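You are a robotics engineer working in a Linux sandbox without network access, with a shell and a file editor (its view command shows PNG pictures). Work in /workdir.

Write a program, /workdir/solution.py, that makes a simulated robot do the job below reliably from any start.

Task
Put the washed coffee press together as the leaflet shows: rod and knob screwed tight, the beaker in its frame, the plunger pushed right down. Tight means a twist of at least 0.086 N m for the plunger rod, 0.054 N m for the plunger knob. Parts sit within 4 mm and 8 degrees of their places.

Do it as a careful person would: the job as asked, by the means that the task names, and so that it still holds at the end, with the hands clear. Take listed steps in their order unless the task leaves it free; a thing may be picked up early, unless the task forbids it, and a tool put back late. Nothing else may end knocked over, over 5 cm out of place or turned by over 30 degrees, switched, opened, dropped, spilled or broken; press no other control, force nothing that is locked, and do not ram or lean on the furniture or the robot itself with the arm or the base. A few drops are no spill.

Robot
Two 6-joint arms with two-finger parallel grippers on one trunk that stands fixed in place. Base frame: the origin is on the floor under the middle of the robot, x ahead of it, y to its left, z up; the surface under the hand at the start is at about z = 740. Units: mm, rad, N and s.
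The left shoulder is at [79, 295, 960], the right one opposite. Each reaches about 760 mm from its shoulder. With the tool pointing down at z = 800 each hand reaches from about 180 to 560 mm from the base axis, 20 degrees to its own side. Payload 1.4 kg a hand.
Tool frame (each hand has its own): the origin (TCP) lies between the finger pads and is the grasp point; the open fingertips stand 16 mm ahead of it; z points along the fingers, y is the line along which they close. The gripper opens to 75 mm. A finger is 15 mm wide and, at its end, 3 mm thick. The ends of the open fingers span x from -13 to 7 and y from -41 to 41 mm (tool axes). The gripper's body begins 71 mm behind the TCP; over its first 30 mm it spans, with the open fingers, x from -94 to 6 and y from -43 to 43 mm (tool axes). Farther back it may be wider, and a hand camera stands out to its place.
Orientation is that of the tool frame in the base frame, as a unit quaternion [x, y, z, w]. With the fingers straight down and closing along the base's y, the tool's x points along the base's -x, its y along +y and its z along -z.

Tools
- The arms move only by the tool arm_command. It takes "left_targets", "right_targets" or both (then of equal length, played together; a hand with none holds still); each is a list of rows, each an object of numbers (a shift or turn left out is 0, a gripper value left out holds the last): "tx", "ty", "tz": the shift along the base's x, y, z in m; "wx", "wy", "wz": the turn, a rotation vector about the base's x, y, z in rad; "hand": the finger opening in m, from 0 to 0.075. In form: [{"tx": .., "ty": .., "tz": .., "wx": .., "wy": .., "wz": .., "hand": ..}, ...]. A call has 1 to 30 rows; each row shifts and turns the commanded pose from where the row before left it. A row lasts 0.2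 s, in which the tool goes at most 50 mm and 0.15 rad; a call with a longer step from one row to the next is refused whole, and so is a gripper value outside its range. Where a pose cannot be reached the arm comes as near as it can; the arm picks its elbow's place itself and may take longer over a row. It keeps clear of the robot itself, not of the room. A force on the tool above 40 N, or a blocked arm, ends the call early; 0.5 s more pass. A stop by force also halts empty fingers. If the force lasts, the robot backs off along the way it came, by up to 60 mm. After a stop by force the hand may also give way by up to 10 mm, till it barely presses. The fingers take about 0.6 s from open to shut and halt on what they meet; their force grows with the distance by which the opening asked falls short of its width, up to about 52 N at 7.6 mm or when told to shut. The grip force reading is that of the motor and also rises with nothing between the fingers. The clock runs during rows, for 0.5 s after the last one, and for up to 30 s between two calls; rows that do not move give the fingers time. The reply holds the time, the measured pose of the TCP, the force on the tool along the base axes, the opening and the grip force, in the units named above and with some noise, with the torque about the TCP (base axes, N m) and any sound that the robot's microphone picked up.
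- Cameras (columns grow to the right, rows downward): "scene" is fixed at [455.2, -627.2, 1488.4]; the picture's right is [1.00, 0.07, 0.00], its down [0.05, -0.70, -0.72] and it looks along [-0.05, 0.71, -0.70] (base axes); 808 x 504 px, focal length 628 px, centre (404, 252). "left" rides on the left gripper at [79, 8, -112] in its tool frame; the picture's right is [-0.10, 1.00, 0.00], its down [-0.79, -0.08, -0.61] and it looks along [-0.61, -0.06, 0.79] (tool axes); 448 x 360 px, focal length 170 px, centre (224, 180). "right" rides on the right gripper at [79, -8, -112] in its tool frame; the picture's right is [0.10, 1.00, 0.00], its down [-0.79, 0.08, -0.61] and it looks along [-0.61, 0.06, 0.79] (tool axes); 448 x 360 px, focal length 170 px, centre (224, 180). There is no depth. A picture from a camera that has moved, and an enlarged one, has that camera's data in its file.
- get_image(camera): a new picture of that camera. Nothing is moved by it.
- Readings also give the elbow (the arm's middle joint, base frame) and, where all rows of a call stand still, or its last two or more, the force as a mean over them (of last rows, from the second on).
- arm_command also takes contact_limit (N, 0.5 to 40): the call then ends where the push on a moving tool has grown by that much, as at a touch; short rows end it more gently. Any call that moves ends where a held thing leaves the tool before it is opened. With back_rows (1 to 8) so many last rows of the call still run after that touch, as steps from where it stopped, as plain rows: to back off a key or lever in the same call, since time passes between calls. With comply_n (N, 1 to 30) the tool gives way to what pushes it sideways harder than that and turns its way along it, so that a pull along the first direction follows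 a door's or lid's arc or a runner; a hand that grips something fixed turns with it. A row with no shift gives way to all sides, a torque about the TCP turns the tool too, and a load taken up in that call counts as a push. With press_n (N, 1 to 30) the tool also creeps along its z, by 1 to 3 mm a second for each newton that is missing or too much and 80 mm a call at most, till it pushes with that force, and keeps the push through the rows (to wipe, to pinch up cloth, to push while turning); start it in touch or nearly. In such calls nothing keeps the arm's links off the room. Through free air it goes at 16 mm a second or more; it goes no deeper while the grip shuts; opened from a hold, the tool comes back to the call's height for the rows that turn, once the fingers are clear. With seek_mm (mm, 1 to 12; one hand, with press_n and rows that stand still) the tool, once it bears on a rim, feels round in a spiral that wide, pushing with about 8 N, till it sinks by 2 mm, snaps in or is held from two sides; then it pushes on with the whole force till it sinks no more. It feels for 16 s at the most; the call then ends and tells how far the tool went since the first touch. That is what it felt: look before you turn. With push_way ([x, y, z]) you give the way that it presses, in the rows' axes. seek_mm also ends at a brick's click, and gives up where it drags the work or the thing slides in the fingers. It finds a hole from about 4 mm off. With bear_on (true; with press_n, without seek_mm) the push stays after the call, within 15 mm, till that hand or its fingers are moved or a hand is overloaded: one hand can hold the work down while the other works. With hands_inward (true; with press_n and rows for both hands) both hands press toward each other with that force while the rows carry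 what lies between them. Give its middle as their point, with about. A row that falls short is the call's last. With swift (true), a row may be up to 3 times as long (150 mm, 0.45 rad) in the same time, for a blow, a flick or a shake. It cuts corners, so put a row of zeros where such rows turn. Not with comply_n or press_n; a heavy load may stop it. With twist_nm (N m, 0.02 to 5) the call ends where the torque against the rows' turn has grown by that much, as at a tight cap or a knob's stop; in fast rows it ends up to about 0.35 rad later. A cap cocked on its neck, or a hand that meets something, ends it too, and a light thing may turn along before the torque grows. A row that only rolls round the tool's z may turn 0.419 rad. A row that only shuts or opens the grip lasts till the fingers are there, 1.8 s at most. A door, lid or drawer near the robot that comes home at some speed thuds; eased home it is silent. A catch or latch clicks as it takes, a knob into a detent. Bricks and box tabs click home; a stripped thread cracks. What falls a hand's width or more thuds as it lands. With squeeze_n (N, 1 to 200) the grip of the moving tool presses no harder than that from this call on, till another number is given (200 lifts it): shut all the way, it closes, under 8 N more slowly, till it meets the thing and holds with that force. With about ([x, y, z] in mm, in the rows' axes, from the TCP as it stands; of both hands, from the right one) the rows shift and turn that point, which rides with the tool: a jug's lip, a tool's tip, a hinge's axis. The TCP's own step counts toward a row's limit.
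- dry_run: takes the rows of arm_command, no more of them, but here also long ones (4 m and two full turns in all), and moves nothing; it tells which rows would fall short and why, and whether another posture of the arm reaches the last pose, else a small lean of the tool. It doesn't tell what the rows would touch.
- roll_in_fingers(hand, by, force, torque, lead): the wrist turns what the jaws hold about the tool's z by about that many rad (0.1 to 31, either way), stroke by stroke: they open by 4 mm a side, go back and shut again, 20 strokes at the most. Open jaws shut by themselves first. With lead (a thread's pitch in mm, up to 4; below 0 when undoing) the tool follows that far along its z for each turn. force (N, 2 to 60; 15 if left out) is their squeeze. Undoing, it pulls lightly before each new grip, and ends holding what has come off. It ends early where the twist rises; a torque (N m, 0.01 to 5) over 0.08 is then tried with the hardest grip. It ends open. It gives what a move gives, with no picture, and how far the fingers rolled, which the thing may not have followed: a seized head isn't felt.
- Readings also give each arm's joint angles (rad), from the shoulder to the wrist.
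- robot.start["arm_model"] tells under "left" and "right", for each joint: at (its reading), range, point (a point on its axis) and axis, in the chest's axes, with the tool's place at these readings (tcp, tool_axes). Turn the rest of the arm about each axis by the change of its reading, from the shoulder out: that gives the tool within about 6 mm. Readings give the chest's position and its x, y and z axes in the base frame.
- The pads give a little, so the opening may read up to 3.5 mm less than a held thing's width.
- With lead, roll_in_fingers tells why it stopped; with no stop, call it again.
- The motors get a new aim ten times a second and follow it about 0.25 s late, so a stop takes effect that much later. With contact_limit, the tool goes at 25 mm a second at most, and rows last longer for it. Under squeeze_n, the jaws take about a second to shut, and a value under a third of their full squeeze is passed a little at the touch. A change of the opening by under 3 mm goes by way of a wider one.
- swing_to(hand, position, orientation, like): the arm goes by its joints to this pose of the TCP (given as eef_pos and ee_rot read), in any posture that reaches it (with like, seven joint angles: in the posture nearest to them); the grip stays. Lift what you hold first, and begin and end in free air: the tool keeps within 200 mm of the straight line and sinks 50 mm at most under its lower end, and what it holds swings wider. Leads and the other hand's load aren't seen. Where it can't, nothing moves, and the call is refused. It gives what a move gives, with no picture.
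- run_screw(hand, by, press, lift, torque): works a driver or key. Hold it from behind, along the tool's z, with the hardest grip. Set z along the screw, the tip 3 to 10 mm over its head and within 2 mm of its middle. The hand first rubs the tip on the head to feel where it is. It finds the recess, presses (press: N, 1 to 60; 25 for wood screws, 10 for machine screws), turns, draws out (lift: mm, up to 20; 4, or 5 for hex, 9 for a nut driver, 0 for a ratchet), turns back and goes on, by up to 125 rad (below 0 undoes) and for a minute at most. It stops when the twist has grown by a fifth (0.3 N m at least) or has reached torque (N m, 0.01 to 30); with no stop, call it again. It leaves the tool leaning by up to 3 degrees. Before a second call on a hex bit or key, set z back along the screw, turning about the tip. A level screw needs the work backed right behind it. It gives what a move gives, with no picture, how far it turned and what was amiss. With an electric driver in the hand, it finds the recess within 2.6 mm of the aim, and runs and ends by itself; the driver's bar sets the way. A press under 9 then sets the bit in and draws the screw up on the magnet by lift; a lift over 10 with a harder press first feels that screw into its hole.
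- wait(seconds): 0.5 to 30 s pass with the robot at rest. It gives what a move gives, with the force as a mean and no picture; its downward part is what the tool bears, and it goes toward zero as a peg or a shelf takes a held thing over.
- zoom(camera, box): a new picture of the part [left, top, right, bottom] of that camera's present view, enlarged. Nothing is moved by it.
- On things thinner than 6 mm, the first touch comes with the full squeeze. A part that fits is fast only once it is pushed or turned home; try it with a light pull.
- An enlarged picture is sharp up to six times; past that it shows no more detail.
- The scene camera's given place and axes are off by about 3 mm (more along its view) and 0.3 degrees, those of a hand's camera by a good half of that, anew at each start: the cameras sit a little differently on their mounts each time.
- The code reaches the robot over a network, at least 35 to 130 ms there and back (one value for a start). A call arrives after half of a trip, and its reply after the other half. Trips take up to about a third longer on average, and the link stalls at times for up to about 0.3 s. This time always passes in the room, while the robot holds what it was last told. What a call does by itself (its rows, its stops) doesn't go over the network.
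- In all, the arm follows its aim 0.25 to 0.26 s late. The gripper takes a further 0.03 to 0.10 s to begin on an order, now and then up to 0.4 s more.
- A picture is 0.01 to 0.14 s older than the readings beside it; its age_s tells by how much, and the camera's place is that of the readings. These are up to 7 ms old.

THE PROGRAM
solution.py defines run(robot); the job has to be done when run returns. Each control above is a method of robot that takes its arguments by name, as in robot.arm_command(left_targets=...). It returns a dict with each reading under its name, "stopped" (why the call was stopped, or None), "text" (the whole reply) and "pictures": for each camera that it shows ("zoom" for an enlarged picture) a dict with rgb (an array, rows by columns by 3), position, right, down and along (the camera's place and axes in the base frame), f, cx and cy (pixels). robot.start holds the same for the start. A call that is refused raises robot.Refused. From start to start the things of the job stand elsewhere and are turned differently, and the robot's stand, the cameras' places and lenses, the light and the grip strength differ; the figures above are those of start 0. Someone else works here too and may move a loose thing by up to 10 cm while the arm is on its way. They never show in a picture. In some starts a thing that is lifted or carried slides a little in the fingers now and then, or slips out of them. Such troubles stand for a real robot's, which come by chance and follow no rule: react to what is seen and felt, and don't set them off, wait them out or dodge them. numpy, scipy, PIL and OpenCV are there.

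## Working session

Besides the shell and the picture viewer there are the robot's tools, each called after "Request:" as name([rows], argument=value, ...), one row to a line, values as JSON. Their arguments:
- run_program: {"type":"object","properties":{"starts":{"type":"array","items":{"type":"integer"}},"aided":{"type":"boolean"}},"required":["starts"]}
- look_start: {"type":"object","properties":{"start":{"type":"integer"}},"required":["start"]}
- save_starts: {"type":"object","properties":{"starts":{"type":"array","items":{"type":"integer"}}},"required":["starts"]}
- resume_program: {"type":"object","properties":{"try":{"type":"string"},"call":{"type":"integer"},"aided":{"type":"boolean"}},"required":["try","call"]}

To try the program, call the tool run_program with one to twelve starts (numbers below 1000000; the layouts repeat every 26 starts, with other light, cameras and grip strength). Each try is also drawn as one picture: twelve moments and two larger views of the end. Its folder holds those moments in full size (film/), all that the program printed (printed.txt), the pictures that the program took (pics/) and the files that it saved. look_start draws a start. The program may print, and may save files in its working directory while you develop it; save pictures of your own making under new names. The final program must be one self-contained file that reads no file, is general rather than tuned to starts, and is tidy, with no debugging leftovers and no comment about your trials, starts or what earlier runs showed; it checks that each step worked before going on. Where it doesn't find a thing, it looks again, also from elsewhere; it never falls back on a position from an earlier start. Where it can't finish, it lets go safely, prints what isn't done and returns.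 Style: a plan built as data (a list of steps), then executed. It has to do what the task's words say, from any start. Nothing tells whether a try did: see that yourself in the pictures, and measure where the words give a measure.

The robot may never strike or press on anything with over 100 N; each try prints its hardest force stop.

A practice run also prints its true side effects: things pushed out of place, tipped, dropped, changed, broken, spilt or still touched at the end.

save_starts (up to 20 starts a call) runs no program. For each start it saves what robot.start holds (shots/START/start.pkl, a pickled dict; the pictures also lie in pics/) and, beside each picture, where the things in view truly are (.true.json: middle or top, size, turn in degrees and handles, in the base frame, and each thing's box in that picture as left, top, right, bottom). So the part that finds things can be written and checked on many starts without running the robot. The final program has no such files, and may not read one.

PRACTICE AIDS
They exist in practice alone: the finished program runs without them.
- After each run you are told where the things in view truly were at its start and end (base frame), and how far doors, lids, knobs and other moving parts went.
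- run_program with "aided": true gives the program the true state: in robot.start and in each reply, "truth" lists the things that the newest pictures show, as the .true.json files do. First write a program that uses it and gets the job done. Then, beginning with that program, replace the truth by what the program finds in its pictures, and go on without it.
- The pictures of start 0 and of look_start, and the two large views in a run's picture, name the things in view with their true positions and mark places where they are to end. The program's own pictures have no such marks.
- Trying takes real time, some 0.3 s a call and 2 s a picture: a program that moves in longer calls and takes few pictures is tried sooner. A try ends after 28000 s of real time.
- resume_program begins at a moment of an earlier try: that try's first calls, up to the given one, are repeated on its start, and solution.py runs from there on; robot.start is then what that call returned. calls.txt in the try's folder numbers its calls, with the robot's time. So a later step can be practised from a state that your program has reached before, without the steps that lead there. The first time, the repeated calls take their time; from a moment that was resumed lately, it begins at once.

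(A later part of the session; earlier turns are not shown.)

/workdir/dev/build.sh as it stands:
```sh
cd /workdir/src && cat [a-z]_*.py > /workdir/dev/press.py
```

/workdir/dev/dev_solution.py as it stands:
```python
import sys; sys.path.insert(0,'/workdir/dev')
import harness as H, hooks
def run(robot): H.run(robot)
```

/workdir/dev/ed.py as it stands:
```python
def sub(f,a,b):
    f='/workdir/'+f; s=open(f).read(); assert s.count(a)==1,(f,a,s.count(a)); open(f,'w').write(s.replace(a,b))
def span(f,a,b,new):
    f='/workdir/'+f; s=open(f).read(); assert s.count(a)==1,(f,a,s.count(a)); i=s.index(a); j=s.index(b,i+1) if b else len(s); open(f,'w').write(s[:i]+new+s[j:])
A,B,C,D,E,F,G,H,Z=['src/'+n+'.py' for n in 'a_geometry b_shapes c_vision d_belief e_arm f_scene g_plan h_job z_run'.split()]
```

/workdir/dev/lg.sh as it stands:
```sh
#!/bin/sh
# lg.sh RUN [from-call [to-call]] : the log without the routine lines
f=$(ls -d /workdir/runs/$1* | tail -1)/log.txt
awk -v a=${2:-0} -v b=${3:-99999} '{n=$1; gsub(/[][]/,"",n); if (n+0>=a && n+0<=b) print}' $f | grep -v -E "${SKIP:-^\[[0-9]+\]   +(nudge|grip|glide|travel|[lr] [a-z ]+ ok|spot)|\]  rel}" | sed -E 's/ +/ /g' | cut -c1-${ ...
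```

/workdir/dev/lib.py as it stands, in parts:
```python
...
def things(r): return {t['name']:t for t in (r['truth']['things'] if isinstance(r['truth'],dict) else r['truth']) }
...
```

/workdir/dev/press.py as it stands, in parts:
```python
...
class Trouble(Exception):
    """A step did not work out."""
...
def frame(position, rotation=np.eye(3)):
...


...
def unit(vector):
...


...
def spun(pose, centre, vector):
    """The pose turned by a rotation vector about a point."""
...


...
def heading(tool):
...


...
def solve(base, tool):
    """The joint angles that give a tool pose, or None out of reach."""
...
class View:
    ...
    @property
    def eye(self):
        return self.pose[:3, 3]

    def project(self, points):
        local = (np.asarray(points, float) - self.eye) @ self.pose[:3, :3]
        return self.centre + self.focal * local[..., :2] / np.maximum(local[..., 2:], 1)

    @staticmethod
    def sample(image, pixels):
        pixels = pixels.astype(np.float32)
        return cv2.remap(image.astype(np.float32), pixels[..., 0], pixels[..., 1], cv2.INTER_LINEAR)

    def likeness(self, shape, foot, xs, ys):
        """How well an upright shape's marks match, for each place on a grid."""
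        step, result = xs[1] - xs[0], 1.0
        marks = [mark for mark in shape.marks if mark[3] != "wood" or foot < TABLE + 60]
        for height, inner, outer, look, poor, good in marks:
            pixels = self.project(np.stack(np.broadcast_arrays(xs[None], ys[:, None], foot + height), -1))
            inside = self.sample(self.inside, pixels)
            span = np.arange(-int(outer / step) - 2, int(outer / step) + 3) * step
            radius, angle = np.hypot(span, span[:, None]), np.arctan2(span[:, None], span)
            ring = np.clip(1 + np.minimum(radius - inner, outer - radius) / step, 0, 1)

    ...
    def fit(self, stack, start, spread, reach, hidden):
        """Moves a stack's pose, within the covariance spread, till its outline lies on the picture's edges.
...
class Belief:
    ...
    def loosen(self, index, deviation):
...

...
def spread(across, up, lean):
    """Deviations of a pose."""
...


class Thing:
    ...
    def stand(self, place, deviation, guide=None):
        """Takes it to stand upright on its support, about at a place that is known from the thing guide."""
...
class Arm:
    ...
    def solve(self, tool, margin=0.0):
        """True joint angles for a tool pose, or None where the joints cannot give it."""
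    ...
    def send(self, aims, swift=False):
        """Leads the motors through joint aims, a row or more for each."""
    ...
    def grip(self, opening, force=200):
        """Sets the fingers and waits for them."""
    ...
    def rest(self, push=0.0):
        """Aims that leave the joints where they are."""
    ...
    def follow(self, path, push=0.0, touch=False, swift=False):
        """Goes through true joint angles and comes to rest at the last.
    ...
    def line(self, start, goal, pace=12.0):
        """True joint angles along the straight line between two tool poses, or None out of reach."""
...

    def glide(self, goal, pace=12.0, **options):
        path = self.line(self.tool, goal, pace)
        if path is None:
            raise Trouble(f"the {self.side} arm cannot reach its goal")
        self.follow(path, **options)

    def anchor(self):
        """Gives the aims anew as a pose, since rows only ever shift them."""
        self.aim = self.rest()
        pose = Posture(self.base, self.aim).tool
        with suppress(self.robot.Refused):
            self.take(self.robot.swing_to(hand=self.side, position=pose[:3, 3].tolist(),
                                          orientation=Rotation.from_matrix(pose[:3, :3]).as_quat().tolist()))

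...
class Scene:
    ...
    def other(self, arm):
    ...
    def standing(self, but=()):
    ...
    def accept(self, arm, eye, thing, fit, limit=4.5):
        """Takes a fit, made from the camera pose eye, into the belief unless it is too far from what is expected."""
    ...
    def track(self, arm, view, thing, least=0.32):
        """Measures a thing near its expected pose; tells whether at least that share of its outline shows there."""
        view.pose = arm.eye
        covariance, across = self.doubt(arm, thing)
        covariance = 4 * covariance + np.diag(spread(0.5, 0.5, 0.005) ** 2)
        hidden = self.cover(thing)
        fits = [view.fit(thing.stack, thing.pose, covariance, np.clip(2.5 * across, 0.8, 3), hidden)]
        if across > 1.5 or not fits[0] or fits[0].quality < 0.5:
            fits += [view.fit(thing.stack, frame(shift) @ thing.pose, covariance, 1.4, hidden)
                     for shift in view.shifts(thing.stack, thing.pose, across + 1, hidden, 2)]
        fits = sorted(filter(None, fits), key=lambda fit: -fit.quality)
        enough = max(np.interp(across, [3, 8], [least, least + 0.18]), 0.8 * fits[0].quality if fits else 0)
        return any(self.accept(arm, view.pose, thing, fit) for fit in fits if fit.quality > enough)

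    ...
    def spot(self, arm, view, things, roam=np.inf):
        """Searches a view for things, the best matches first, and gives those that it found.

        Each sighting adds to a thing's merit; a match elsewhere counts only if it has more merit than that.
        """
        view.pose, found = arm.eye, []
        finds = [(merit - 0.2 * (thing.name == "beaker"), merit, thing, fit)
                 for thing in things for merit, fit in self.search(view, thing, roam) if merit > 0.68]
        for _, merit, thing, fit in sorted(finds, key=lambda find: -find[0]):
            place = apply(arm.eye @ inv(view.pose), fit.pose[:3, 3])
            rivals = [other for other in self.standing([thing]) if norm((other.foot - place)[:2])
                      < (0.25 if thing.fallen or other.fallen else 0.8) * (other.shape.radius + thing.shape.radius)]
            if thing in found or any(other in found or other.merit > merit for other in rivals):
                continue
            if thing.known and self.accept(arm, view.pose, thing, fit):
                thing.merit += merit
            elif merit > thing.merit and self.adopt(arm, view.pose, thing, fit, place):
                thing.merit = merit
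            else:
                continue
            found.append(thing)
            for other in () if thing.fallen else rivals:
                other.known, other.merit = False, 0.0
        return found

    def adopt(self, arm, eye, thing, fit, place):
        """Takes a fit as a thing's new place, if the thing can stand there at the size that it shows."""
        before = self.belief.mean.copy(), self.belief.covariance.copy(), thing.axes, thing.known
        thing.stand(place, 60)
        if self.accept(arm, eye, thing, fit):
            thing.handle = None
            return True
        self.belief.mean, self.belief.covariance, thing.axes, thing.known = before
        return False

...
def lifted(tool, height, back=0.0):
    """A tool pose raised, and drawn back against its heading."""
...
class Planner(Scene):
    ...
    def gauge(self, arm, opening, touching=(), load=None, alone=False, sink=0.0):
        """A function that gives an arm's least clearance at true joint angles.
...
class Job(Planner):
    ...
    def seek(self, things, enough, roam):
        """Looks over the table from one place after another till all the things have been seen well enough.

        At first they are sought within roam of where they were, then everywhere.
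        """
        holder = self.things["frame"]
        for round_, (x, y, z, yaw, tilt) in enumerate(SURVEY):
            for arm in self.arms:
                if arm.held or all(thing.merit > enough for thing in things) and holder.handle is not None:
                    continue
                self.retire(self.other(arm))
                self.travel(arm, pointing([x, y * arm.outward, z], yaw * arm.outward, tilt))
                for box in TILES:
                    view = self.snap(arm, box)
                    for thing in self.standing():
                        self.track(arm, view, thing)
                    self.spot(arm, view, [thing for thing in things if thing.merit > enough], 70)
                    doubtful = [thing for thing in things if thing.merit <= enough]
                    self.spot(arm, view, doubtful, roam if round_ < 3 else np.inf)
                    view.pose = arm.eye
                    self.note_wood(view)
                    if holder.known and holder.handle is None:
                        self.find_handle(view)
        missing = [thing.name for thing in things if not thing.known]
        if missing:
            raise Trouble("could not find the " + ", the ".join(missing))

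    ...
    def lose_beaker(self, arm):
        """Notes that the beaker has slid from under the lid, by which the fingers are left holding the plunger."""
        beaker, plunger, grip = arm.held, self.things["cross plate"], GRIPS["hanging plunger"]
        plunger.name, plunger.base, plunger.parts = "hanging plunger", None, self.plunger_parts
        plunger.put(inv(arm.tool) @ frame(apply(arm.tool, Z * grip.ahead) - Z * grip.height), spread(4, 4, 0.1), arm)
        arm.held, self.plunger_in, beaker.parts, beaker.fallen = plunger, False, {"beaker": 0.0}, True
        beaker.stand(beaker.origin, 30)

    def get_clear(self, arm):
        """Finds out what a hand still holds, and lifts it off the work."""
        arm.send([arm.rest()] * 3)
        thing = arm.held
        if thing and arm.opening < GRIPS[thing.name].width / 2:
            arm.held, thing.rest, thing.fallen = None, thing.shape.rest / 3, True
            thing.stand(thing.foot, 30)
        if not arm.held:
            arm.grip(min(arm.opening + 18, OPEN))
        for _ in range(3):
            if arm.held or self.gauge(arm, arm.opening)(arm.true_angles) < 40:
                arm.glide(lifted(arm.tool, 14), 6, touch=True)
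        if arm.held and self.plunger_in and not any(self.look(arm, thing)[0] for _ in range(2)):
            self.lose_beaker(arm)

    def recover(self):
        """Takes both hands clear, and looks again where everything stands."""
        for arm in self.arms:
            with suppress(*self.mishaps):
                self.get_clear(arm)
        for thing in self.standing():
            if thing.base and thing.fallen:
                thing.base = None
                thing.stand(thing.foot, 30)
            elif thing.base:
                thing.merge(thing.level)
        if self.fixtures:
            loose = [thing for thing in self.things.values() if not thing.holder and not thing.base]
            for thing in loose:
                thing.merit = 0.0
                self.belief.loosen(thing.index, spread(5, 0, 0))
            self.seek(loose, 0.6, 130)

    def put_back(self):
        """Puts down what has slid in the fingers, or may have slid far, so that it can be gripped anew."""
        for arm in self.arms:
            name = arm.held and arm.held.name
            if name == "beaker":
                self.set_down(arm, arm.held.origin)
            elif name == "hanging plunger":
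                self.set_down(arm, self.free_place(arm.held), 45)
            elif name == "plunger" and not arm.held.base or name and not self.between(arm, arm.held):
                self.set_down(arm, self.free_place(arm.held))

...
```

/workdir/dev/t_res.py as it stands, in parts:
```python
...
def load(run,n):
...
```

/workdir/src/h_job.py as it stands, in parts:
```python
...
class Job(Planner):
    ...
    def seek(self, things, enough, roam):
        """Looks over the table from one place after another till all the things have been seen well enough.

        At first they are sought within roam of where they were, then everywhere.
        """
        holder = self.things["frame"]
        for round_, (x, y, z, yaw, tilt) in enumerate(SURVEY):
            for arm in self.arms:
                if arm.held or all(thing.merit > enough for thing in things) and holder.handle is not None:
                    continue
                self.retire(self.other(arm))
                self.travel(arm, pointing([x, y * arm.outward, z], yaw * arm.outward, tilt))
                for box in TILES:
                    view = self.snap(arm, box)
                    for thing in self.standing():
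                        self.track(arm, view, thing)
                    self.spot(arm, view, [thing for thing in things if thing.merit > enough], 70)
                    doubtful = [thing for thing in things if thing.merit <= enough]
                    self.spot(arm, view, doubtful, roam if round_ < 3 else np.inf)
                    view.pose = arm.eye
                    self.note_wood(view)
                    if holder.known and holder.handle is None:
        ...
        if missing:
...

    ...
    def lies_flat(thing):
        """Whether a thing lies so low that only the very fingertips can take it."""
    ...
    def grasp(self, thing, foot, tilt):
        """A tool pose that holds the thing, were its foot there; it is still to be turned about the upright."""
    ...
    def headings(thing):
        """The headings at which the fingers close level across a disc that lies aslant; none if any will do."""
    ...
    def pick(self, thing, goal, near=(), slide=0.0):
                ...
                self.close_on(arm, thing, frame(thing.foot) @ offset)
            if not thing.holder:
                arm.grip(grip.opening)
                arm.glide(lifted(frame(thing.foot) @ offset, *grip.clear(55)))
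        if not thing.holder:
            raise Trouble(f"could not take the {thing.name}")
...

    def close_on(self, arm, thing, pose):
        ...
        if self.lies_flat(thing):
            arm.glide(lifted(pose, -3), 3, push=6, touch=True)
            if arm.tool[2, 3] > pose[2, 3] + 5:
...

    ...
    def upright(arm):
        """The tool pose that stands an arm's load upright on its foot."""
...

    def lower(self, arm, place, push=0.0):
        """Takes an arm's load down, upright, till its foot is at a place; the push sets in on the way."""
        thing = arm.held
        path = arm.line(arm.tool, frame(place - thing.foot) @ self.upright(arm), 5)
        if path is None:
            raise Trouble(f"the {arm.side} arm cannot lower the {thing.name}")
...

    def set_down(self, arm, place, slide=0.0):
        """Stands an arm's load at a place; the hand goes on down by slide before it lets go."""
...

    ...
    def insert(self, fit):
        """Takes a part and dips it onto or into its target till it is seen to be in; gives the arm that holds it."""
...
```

```bash
cd /workdir/dev; python3 - <<'E'
from ed import *
span(E,'    def glide(','    def anchor(','''    def glide(self, goal, pace=12.0, push=0.0, touch=False):
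        """Goes straight to a tool pose; a downward push sets in on the way."""
        path = self.line(self.tool, goal, pace)
        if path is None:
            raise Trouble(f"the {self.side} arm cannot reach its goal")
        self.follow(path, np.linspace(0, push, len(path)), touch)

''')
span(H,'    def lower(','    def set_down(','''    def lower(self, arm, place, push=0.0):
        """Takes an arm's load down, upright, till its foot is at a place."""
        arm.glide(frame(place - arm.held.foot) @ self.upright(arm), 5, push, touch=True)

''')
sub(H,'arm.glide(lifted(pose, -3), 3, push=6, touch=True)','arm.glide(lifted(pose, -3), 1.5, 5, touch=True)')
sub(H,'''            if not thing.holder:
                arm.grip(grip.opening)
''','''            if not thing.holder:
                arm.send([arm.rest()])
                arm.grip(grip.opening)
''')
sub(H,'''                    for thing in self.standing():
                        self.track(arm, view, thing)
''','''                    for thing in self.standing():
                        thing.merit += self.track(arm, view, thing) * trust
''')
E
grep -n "merit" ../src/h_job.py; cat t_res.py | head -20; python3 - <<'E'
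import sys; sys.path.insert(0,'/workdir/dev')
from t_res import *
job,arm,v=load('047_start165',117)
t=job.things['mesh disc']; print(t.foot,t.axis,job.headings(t),job.lies_flat(t),job.things['cross plate'].foot)
for arm in job.arms:
  for tilt in (.26,.55):
    gap=job.gauge(arm,75,[t,t],alone=True); tool=job.grasp(t,t.foot,tilt)
    for y in job.headings(t):
        p=spun(tool,t.foot,Z*(y-heading(tool))); a=arm.solve(p,.05); print(arm.side,tilt,round(y,2),None if a is None else round(gap(a),1))
E
```

```text
77:                if arm.held or all(thing.merit > enough for thing in things) and holder.handle is not None:
84:                        thing.merit += self.track(arm, view, thing) * trust
85:                    self.spot(arm, view, [thing for thing in things if thing.merit > enough], 70)
86:                    doubtful = [thing for thing in things if thing.merit <= enough]
144:        thing.merit = 0.0
567:                thing.merit = 0.0
import sys,glob,pickle; sys.path.insert(0,'/workdir/dev')
from press import *
np.set_printoptions(precision=2,suppress=True,linewidth=200)
def load(run,n):
    job,side,pic=pickle.load(open(sorted(glob.glob(f'/workdir/runs/{run}*'))[-1]+f'/s{n:04d}.pkl','rb')); arm=job.arms[side=='right']
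    for n,t in job.things.items(): t.shape=SHAPES[n]
    return job,arm,View(pic,arm.eye,arm.tone)
if __name__=='__main__':
  for a in sys.argv[2:]:
    run,n=a.split(':'); job,arm,v=load(run,int(n)); t=job.things[sys.argv[1]]
    cov,ac=job.doubt(arm,t); f=v.fit(t.stack,t.pose,4*cov+np.diag(spread(.5,.5,.005)**2),3,job.cover(t))
    R=np.kron(np.eye(2),v.pose[:3,:3].T); k=np.array([1,1,1,57,57,57])
    print(a,arm.side,'q%.2f'%f.quality,'res',R@difference(f.pose,t.pose)*k,'sd fit',np.sqrt(np.diag(R@f.covariance@R.T))*k,'sd prior',np.sqrt(np.diag(R@cov@R.T))*k,'dist %.0f'%norm(t.foot-v.eye))
[321.51 -38.52 750.46] [0.25 0.24 0.94] [0.46 0.76 1.06 3.6  3.9  4.2 ] True [305.37 -53.42 740.01]
left 0.26 0.46 -7.1
left 0.26 0.76 -12.9
left 0.26 1.06 None
left 0.26 3.6 -0.6
left 0.26 3.9 -8.3
left 0.26 4.2 -13.6
left 0.55 0.46 -1.6
left 0.55 0.76 -10.5
left 0.55 1.06 None
left 0.55 3.6 None
left 0.55 3.9 -11.1
left 0.55 4.2 -13.2
right 0.26 0.46 -7.1
right 0.26 0.76 -12.9
right 0.26 1.06 -12.3
right 0.26 3.6 None
right 0.26 3.9 None
right 0.26 4.2 None
right 0.55 0.46 -1.6
right 0.55 0.76 -10.5
right 0.55 1.06 -13.3
right 0.55 3.6 None
right 0.55 3.9 None
right 0.55 4.2 None
```

```bash
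cd /workdir/dev; python3 - <<'E'
from ed import *
sub(H,'''                        thing.merit += self.track(arm, view, thing) * trust
''','''                        plain = self.track(arm, view, thing) > 0.8 * thing.shape.quality
                        thing.merit += 1.1 * (plain and len(self.fixtures) > 0)
''')
sub(H,'''        At first they are sought within roam of where they were, then everywhere.
''','''        At first they are sought within roam of where they were, then everywhere. Once the survey is over, a thing
        that shows plainly at its old place outweighs any single match elsewhere.
''')
sub(F,'''        """Measures a thing near its expected pose; tells whether at least that share of its outline shows there."""''',
'''        """Measures a thing near its expected pose; gives the share of its outline that shows, or 0 if under least."""''')
sub(F,'''        return any(self.accept(arm, view.pose, thing, fit) for fit in fits if fit.quality > enough)''',
'''        return next((fit.quality for fit in fits if fit.quality > enough and self.accept(arm, view.pose, thing, fit)), 0)''')
span(H,'''        if self.fixtures:
            loose = [''','''    def put_back(''','''        if self.fixtures:
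            loose = [thing for thing in self.things.values() if not thing.holder and not thing.base]
            lost = [thing for thing in loose if not thing.merit] or loose
            for thing in loose:
                thing.merit *= thing not in lost
                self.belief.loosen(thing.index, spread(5, 0, 0))
            self.seek(lost, 0.6, 130)

''')
sub(H,'''        """Takes both hands clear, and looks again where everything stands."""''','''        """Takes both hands clear, and looks for what has been lost, or else for everything."""''')
sub(H,'''            arm.held, thing.rest, thing.fallen = None, thing.shape.rest / 3, True
''','''            arm.held, thing.rest, thing.fallen, thing.merit = None, thing.shape.rest / 3, True, 0.0
''')
sub(H,'''        beaker.stand(beaker.origin, 30)
''','''        beaker.stand(beaker.origin, 30)
''')
E
grep -n "track(" ../src/*.py | cut -c1-150; sh build.sh; awk 'length>120' press.py; SKIP='nudge|  [lr] (rod|lid|knob|frame|beaker)|spot . \[\]|rel|glide|travel' W=130 ./lg.sh 047_start157 56 140 | head -70
```

```text
../src/f_scene.py:70:    def track(self, arm, view, thing, least=0.32):
../src/f_scene.py:195:        return [self.track(arm, view, thing) or search(thing) for thing in things]
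../src/f_scene.py:202:            self.track(arm, view, thing)
../src/h_job.py:85:                        plain = self.track(arm, view, thing) > 0.8 * thing.shape.quality
../src/h_job.py:150:        if not (self.track(arm, view, thing) or self.spot(arm, view, [thing], 130)):
../src/h_job.py:376:            self.track(arm, view, thing)
../src/h_job.py:377:            if self.track(arm, view, base, 0.34 if "lid" in base.parts else 0.26):
        return next((fit.quality for fit in fits if fit.quality > enough and self.accept(arm, view.pose, thing, fit)), 0)
[56] INJECT drop mesh disc [398.5 71.2 810.3]
[57] grip l 75 -> 75.0
[58] grip l 0 -> 0.1
[58] TROUBLE injected drop ['_run_module_as_main', '_run_code', '<module>', 'stack', 'insert', 'present', 'carry']
[58] RECOVER
[60] grip l 18.1 -> 18.0
[62] grip r 43.9 -> 43.9
[65] l cross ok q0.64 n307 s0.3 sd5.7 [ 0.7 -0.9 0. ]
[65] l mesh d ok q0.76 n110 s3.5 sd30.6 [-2.9 0.5 14.6]
[65] l spring ok q0.57 n334 s1.3 sd5.4 [ 0.8 -0.7 -0. ]
[65] spot l [('lid', 404, -61, 1.1), ('frame', 511, -70, 1.0), ('cross ', 348, 3, 1.0), ('mesh d', 395, 72, 0.9), ('spring', 511, 
[66] l cross NO - sd0.2 
[66] l mesh d ok q0.81 n34 s0.7 sd0.2 [-0.2 0.1 0.4]
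[66] l spring ok q0.58 n334 s1.2 sd0.2 [ 0.2 0. -0. ]
[66] spot l [('spring', 512, 102, 1.9)]
[70] r cross NO - sd2.9 
[70] r mesh d NO - sd3.4 
[70] r spring NO - sd3.4 
[70] spot r [('knob', 326, -161, 2.0), ('frame', 511, -70, 2.0)]
[70] spot r [('beaker', 470, -205, 0.9)]
[71] r cross ok q0.65 n307 s0.4 sd0.6 [ 0. -0.1 -0. ]
[71] r mesh d ok q0.81 n110 s2.7 sd2.2 [ 3.2 -1.9 -5.9]
[71] r spring ok q0.56 n334 s0.7 sd0.6 [ 0.1 0.1 -0. ]
[71] spot r [('lid', 403, -61, 2.1), ('knob', 325, -161, 3.0), ('frame', 510, -70, 3.0), ('cross ', 348, 3, 2.0), ('mesh d', 398, 
[75] l cross ok q0.58 n254 s0.6 sd2.9 [ 0.1 0.1 -0. ]
[75] l mesh d ok q0.82 n110 s0.7 sd0.6 [-0.1 -0. -0. ]
[75] l spring ok q0.58 n334 s1.2 sd0.7 [-0.2 0.5 -0. ]
[75] spot l [('lid', 403, -60, 3.2), ('mesh d', 398, 70, 2.9), ('frame', 510, -70, 4.0), ('spring', 511, 103, 3.8), ('cross ', 348
[76] l cross NO - sd0.2 
[76] l mesh d NO - sd0.2 
[76] l spring ok q0.49 n121 s1.2 sd0.2 [ 0.2 -0.2 0. ]
[80] r cross NO - sd3.0 
[80] r mesh d NO - sd3.2 
[80] r spring NO - sd3.6 
[80] spot r [('beaker', 470, -205, 1.9)]
[81] r cross ok q0.61 n259 s0.5 sd1.4 [ 0.1 0.3 -0. ]
[81] r mesh d ok q0.75 n110 s0.9 sd0.4 [ 0.1 0. -0.1]
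[81] r spring ok q0.55 n334 s0.7 sd0.4 [0.1 0.1 0. ]
[81] spot r [('lid', 403, -60, 4.2), ('frame', 510, -69, 5.0), ('cross ', 348, 4, 3.8), ('spring', 511, 103, 4.7), ('mesh d', 398,
[85] l cross NO - sd2.6 
[85] l mesh d NO - sd2.5 
[85] l spring ok q0.44 n119 s1.6 sd2.7 [ 0. -0. -0.]
[85] spot l [('frame', 510, -69, 6.0)]
[85] spot l [('rod', 590, 113, 0.9)]
[86] l cross NO - sd0.4 
[86] l mesh d NO - sd0.4 
[86] l spring ok q0.35 n67 s1.9 sd0.3 [ 0.2 -0.1 0. ]
[86] grasp mesh disc left tilt 0.26 [-34.4 40.2 100.8 27.6 -9.6 -39.6]
[89] grip l 75.0 -> 74.7
[90] l mesh d ok q0.60 n110 s0.7 sd1.9 [ 0. -0.1 0. ]
[92] l mesh d ok q0.63 n110 s0.4 sd1.5 [-0. -0. 0.]
[101] grip l 0 -> 5.5
[102] TEXT left hand out of reach, approached as far as the arm can: row 1 (row 1: the arm can't take that pose from this posture;
[103] TROUBLE the left arm fell short ['stack', 'insert', 'present', 'pick', 'grip', 'command']
[103] RECOVER
[105] grip l 75.0 -> 74.8
[109] grip r 61.9 -> 62.1
[112] l cross ok q0.65 n307 s0.4 sd5.3 [ 0.5 0.4 -0. ]
[112] l mesh d NO q0.26 n110 s-1.0 sd5.3 
[112] l spring ok q0.55 n334 s1.0 sd5.4 [ 1.4 0.3 -0. ]
[112] spot l [('lid', 404, -60, 1.1), ('frame', 511, -69, 1.0), ('cross ', 348, 4, 1.0), ('spring', 512, 103, 0.9), ('knob', 326, 
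[113] l cross NO - sd0.2 
[113] l mesh d ok q0.80 n38 s0.7 sd1.5 [ 2. -0.3 -1.3]
[113] l spring ok q0.56 n334 s0.8 sd0.2 [ 0.2 0. -0. ]
[113] spot l [('spring', 512, 103, 1.8), ('mesh d', 529, 100, 1.4)]
[117] r cross NO - sd2.6 
[117] r mesh d NO - sd4.4 
[117] r spring NO - sd3.1 
[117] spot r [('knob', 326, -160, 1.9), ('frame', 510, -69, 2.0)]
[117] spot r [('beaker', 470, -204, 0.8)]
```

```bash
cd /workdir/dev; python3 - <<'E'
from ed import *
span(F,'''            rivals = [other for other in self.standing([thing]) if norm''','''            if thing in found or any''','''            rivals = [other for other in self.standing([thing]) if self.clash(thing, other, place, view.eye)]
''')
sub(F,'''    def adopt(self''','''    @staticmethod
    def clash(thing, other, place, eye):
        """Whether a thing seen at a place rules the other out; a fallen thing may lie partly on another."""
        if thing.fallen or other.fallen:
            return norm(np.cross(other.foot - place, unit(place - eye))) < 12
        return norm((other.foot - place)[:2]) < 0.8 * (other.shape.radius + thing.shape.radius)

    def adopt(self''')
sub(F,'''        return next((fit.quality for fit in fits if fit.quality > enough and self.accept(arm, view.pose, thing, fit)), 0)''',
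'''        accepted = (fit.quality for fit in fits if fit.quality > enough and self.accept(arm, view.pose, thing, fit))
        return next(accepted, 0)''')
E
sh build.sh; awk 'length>120' press.py; grep -n "look(" ../src/h_job.py | cut -c1-160
```

```text
164:            if not self.look(arm, thing)[0] or norm(difference(frame(thing.foot) @ offset, pose)) > 20:
168:            if self.look(arm, thing)[0]:
232:        self.look(arm, thing)
238:        if not self.look(arm, thing)[0]:
247:            seen = np.any([self.look(eye, target, thing, near=target.point(fit.mouth), span=span) for eye in eyes], 0)
295:        self.look(arm, thing, target)
299:            self.look(watcher, thing)
343:        seen = np.any([self.look(eye, base, thing, near=thing.foot, span=2.5 * base.height) for eye in eyes], 0)[1]
552:        if arm.held and self.plunger_in and not any(self.look(arm, thing)[0] for _ in range(2)):
```

```bash
cd /workdir; cp dev/dev_solution.py solution.py; python3 -c "
import sys; sys.path.insert(0,'dev'); import harness, hooks; print('ok')"
```

```text
ok
```

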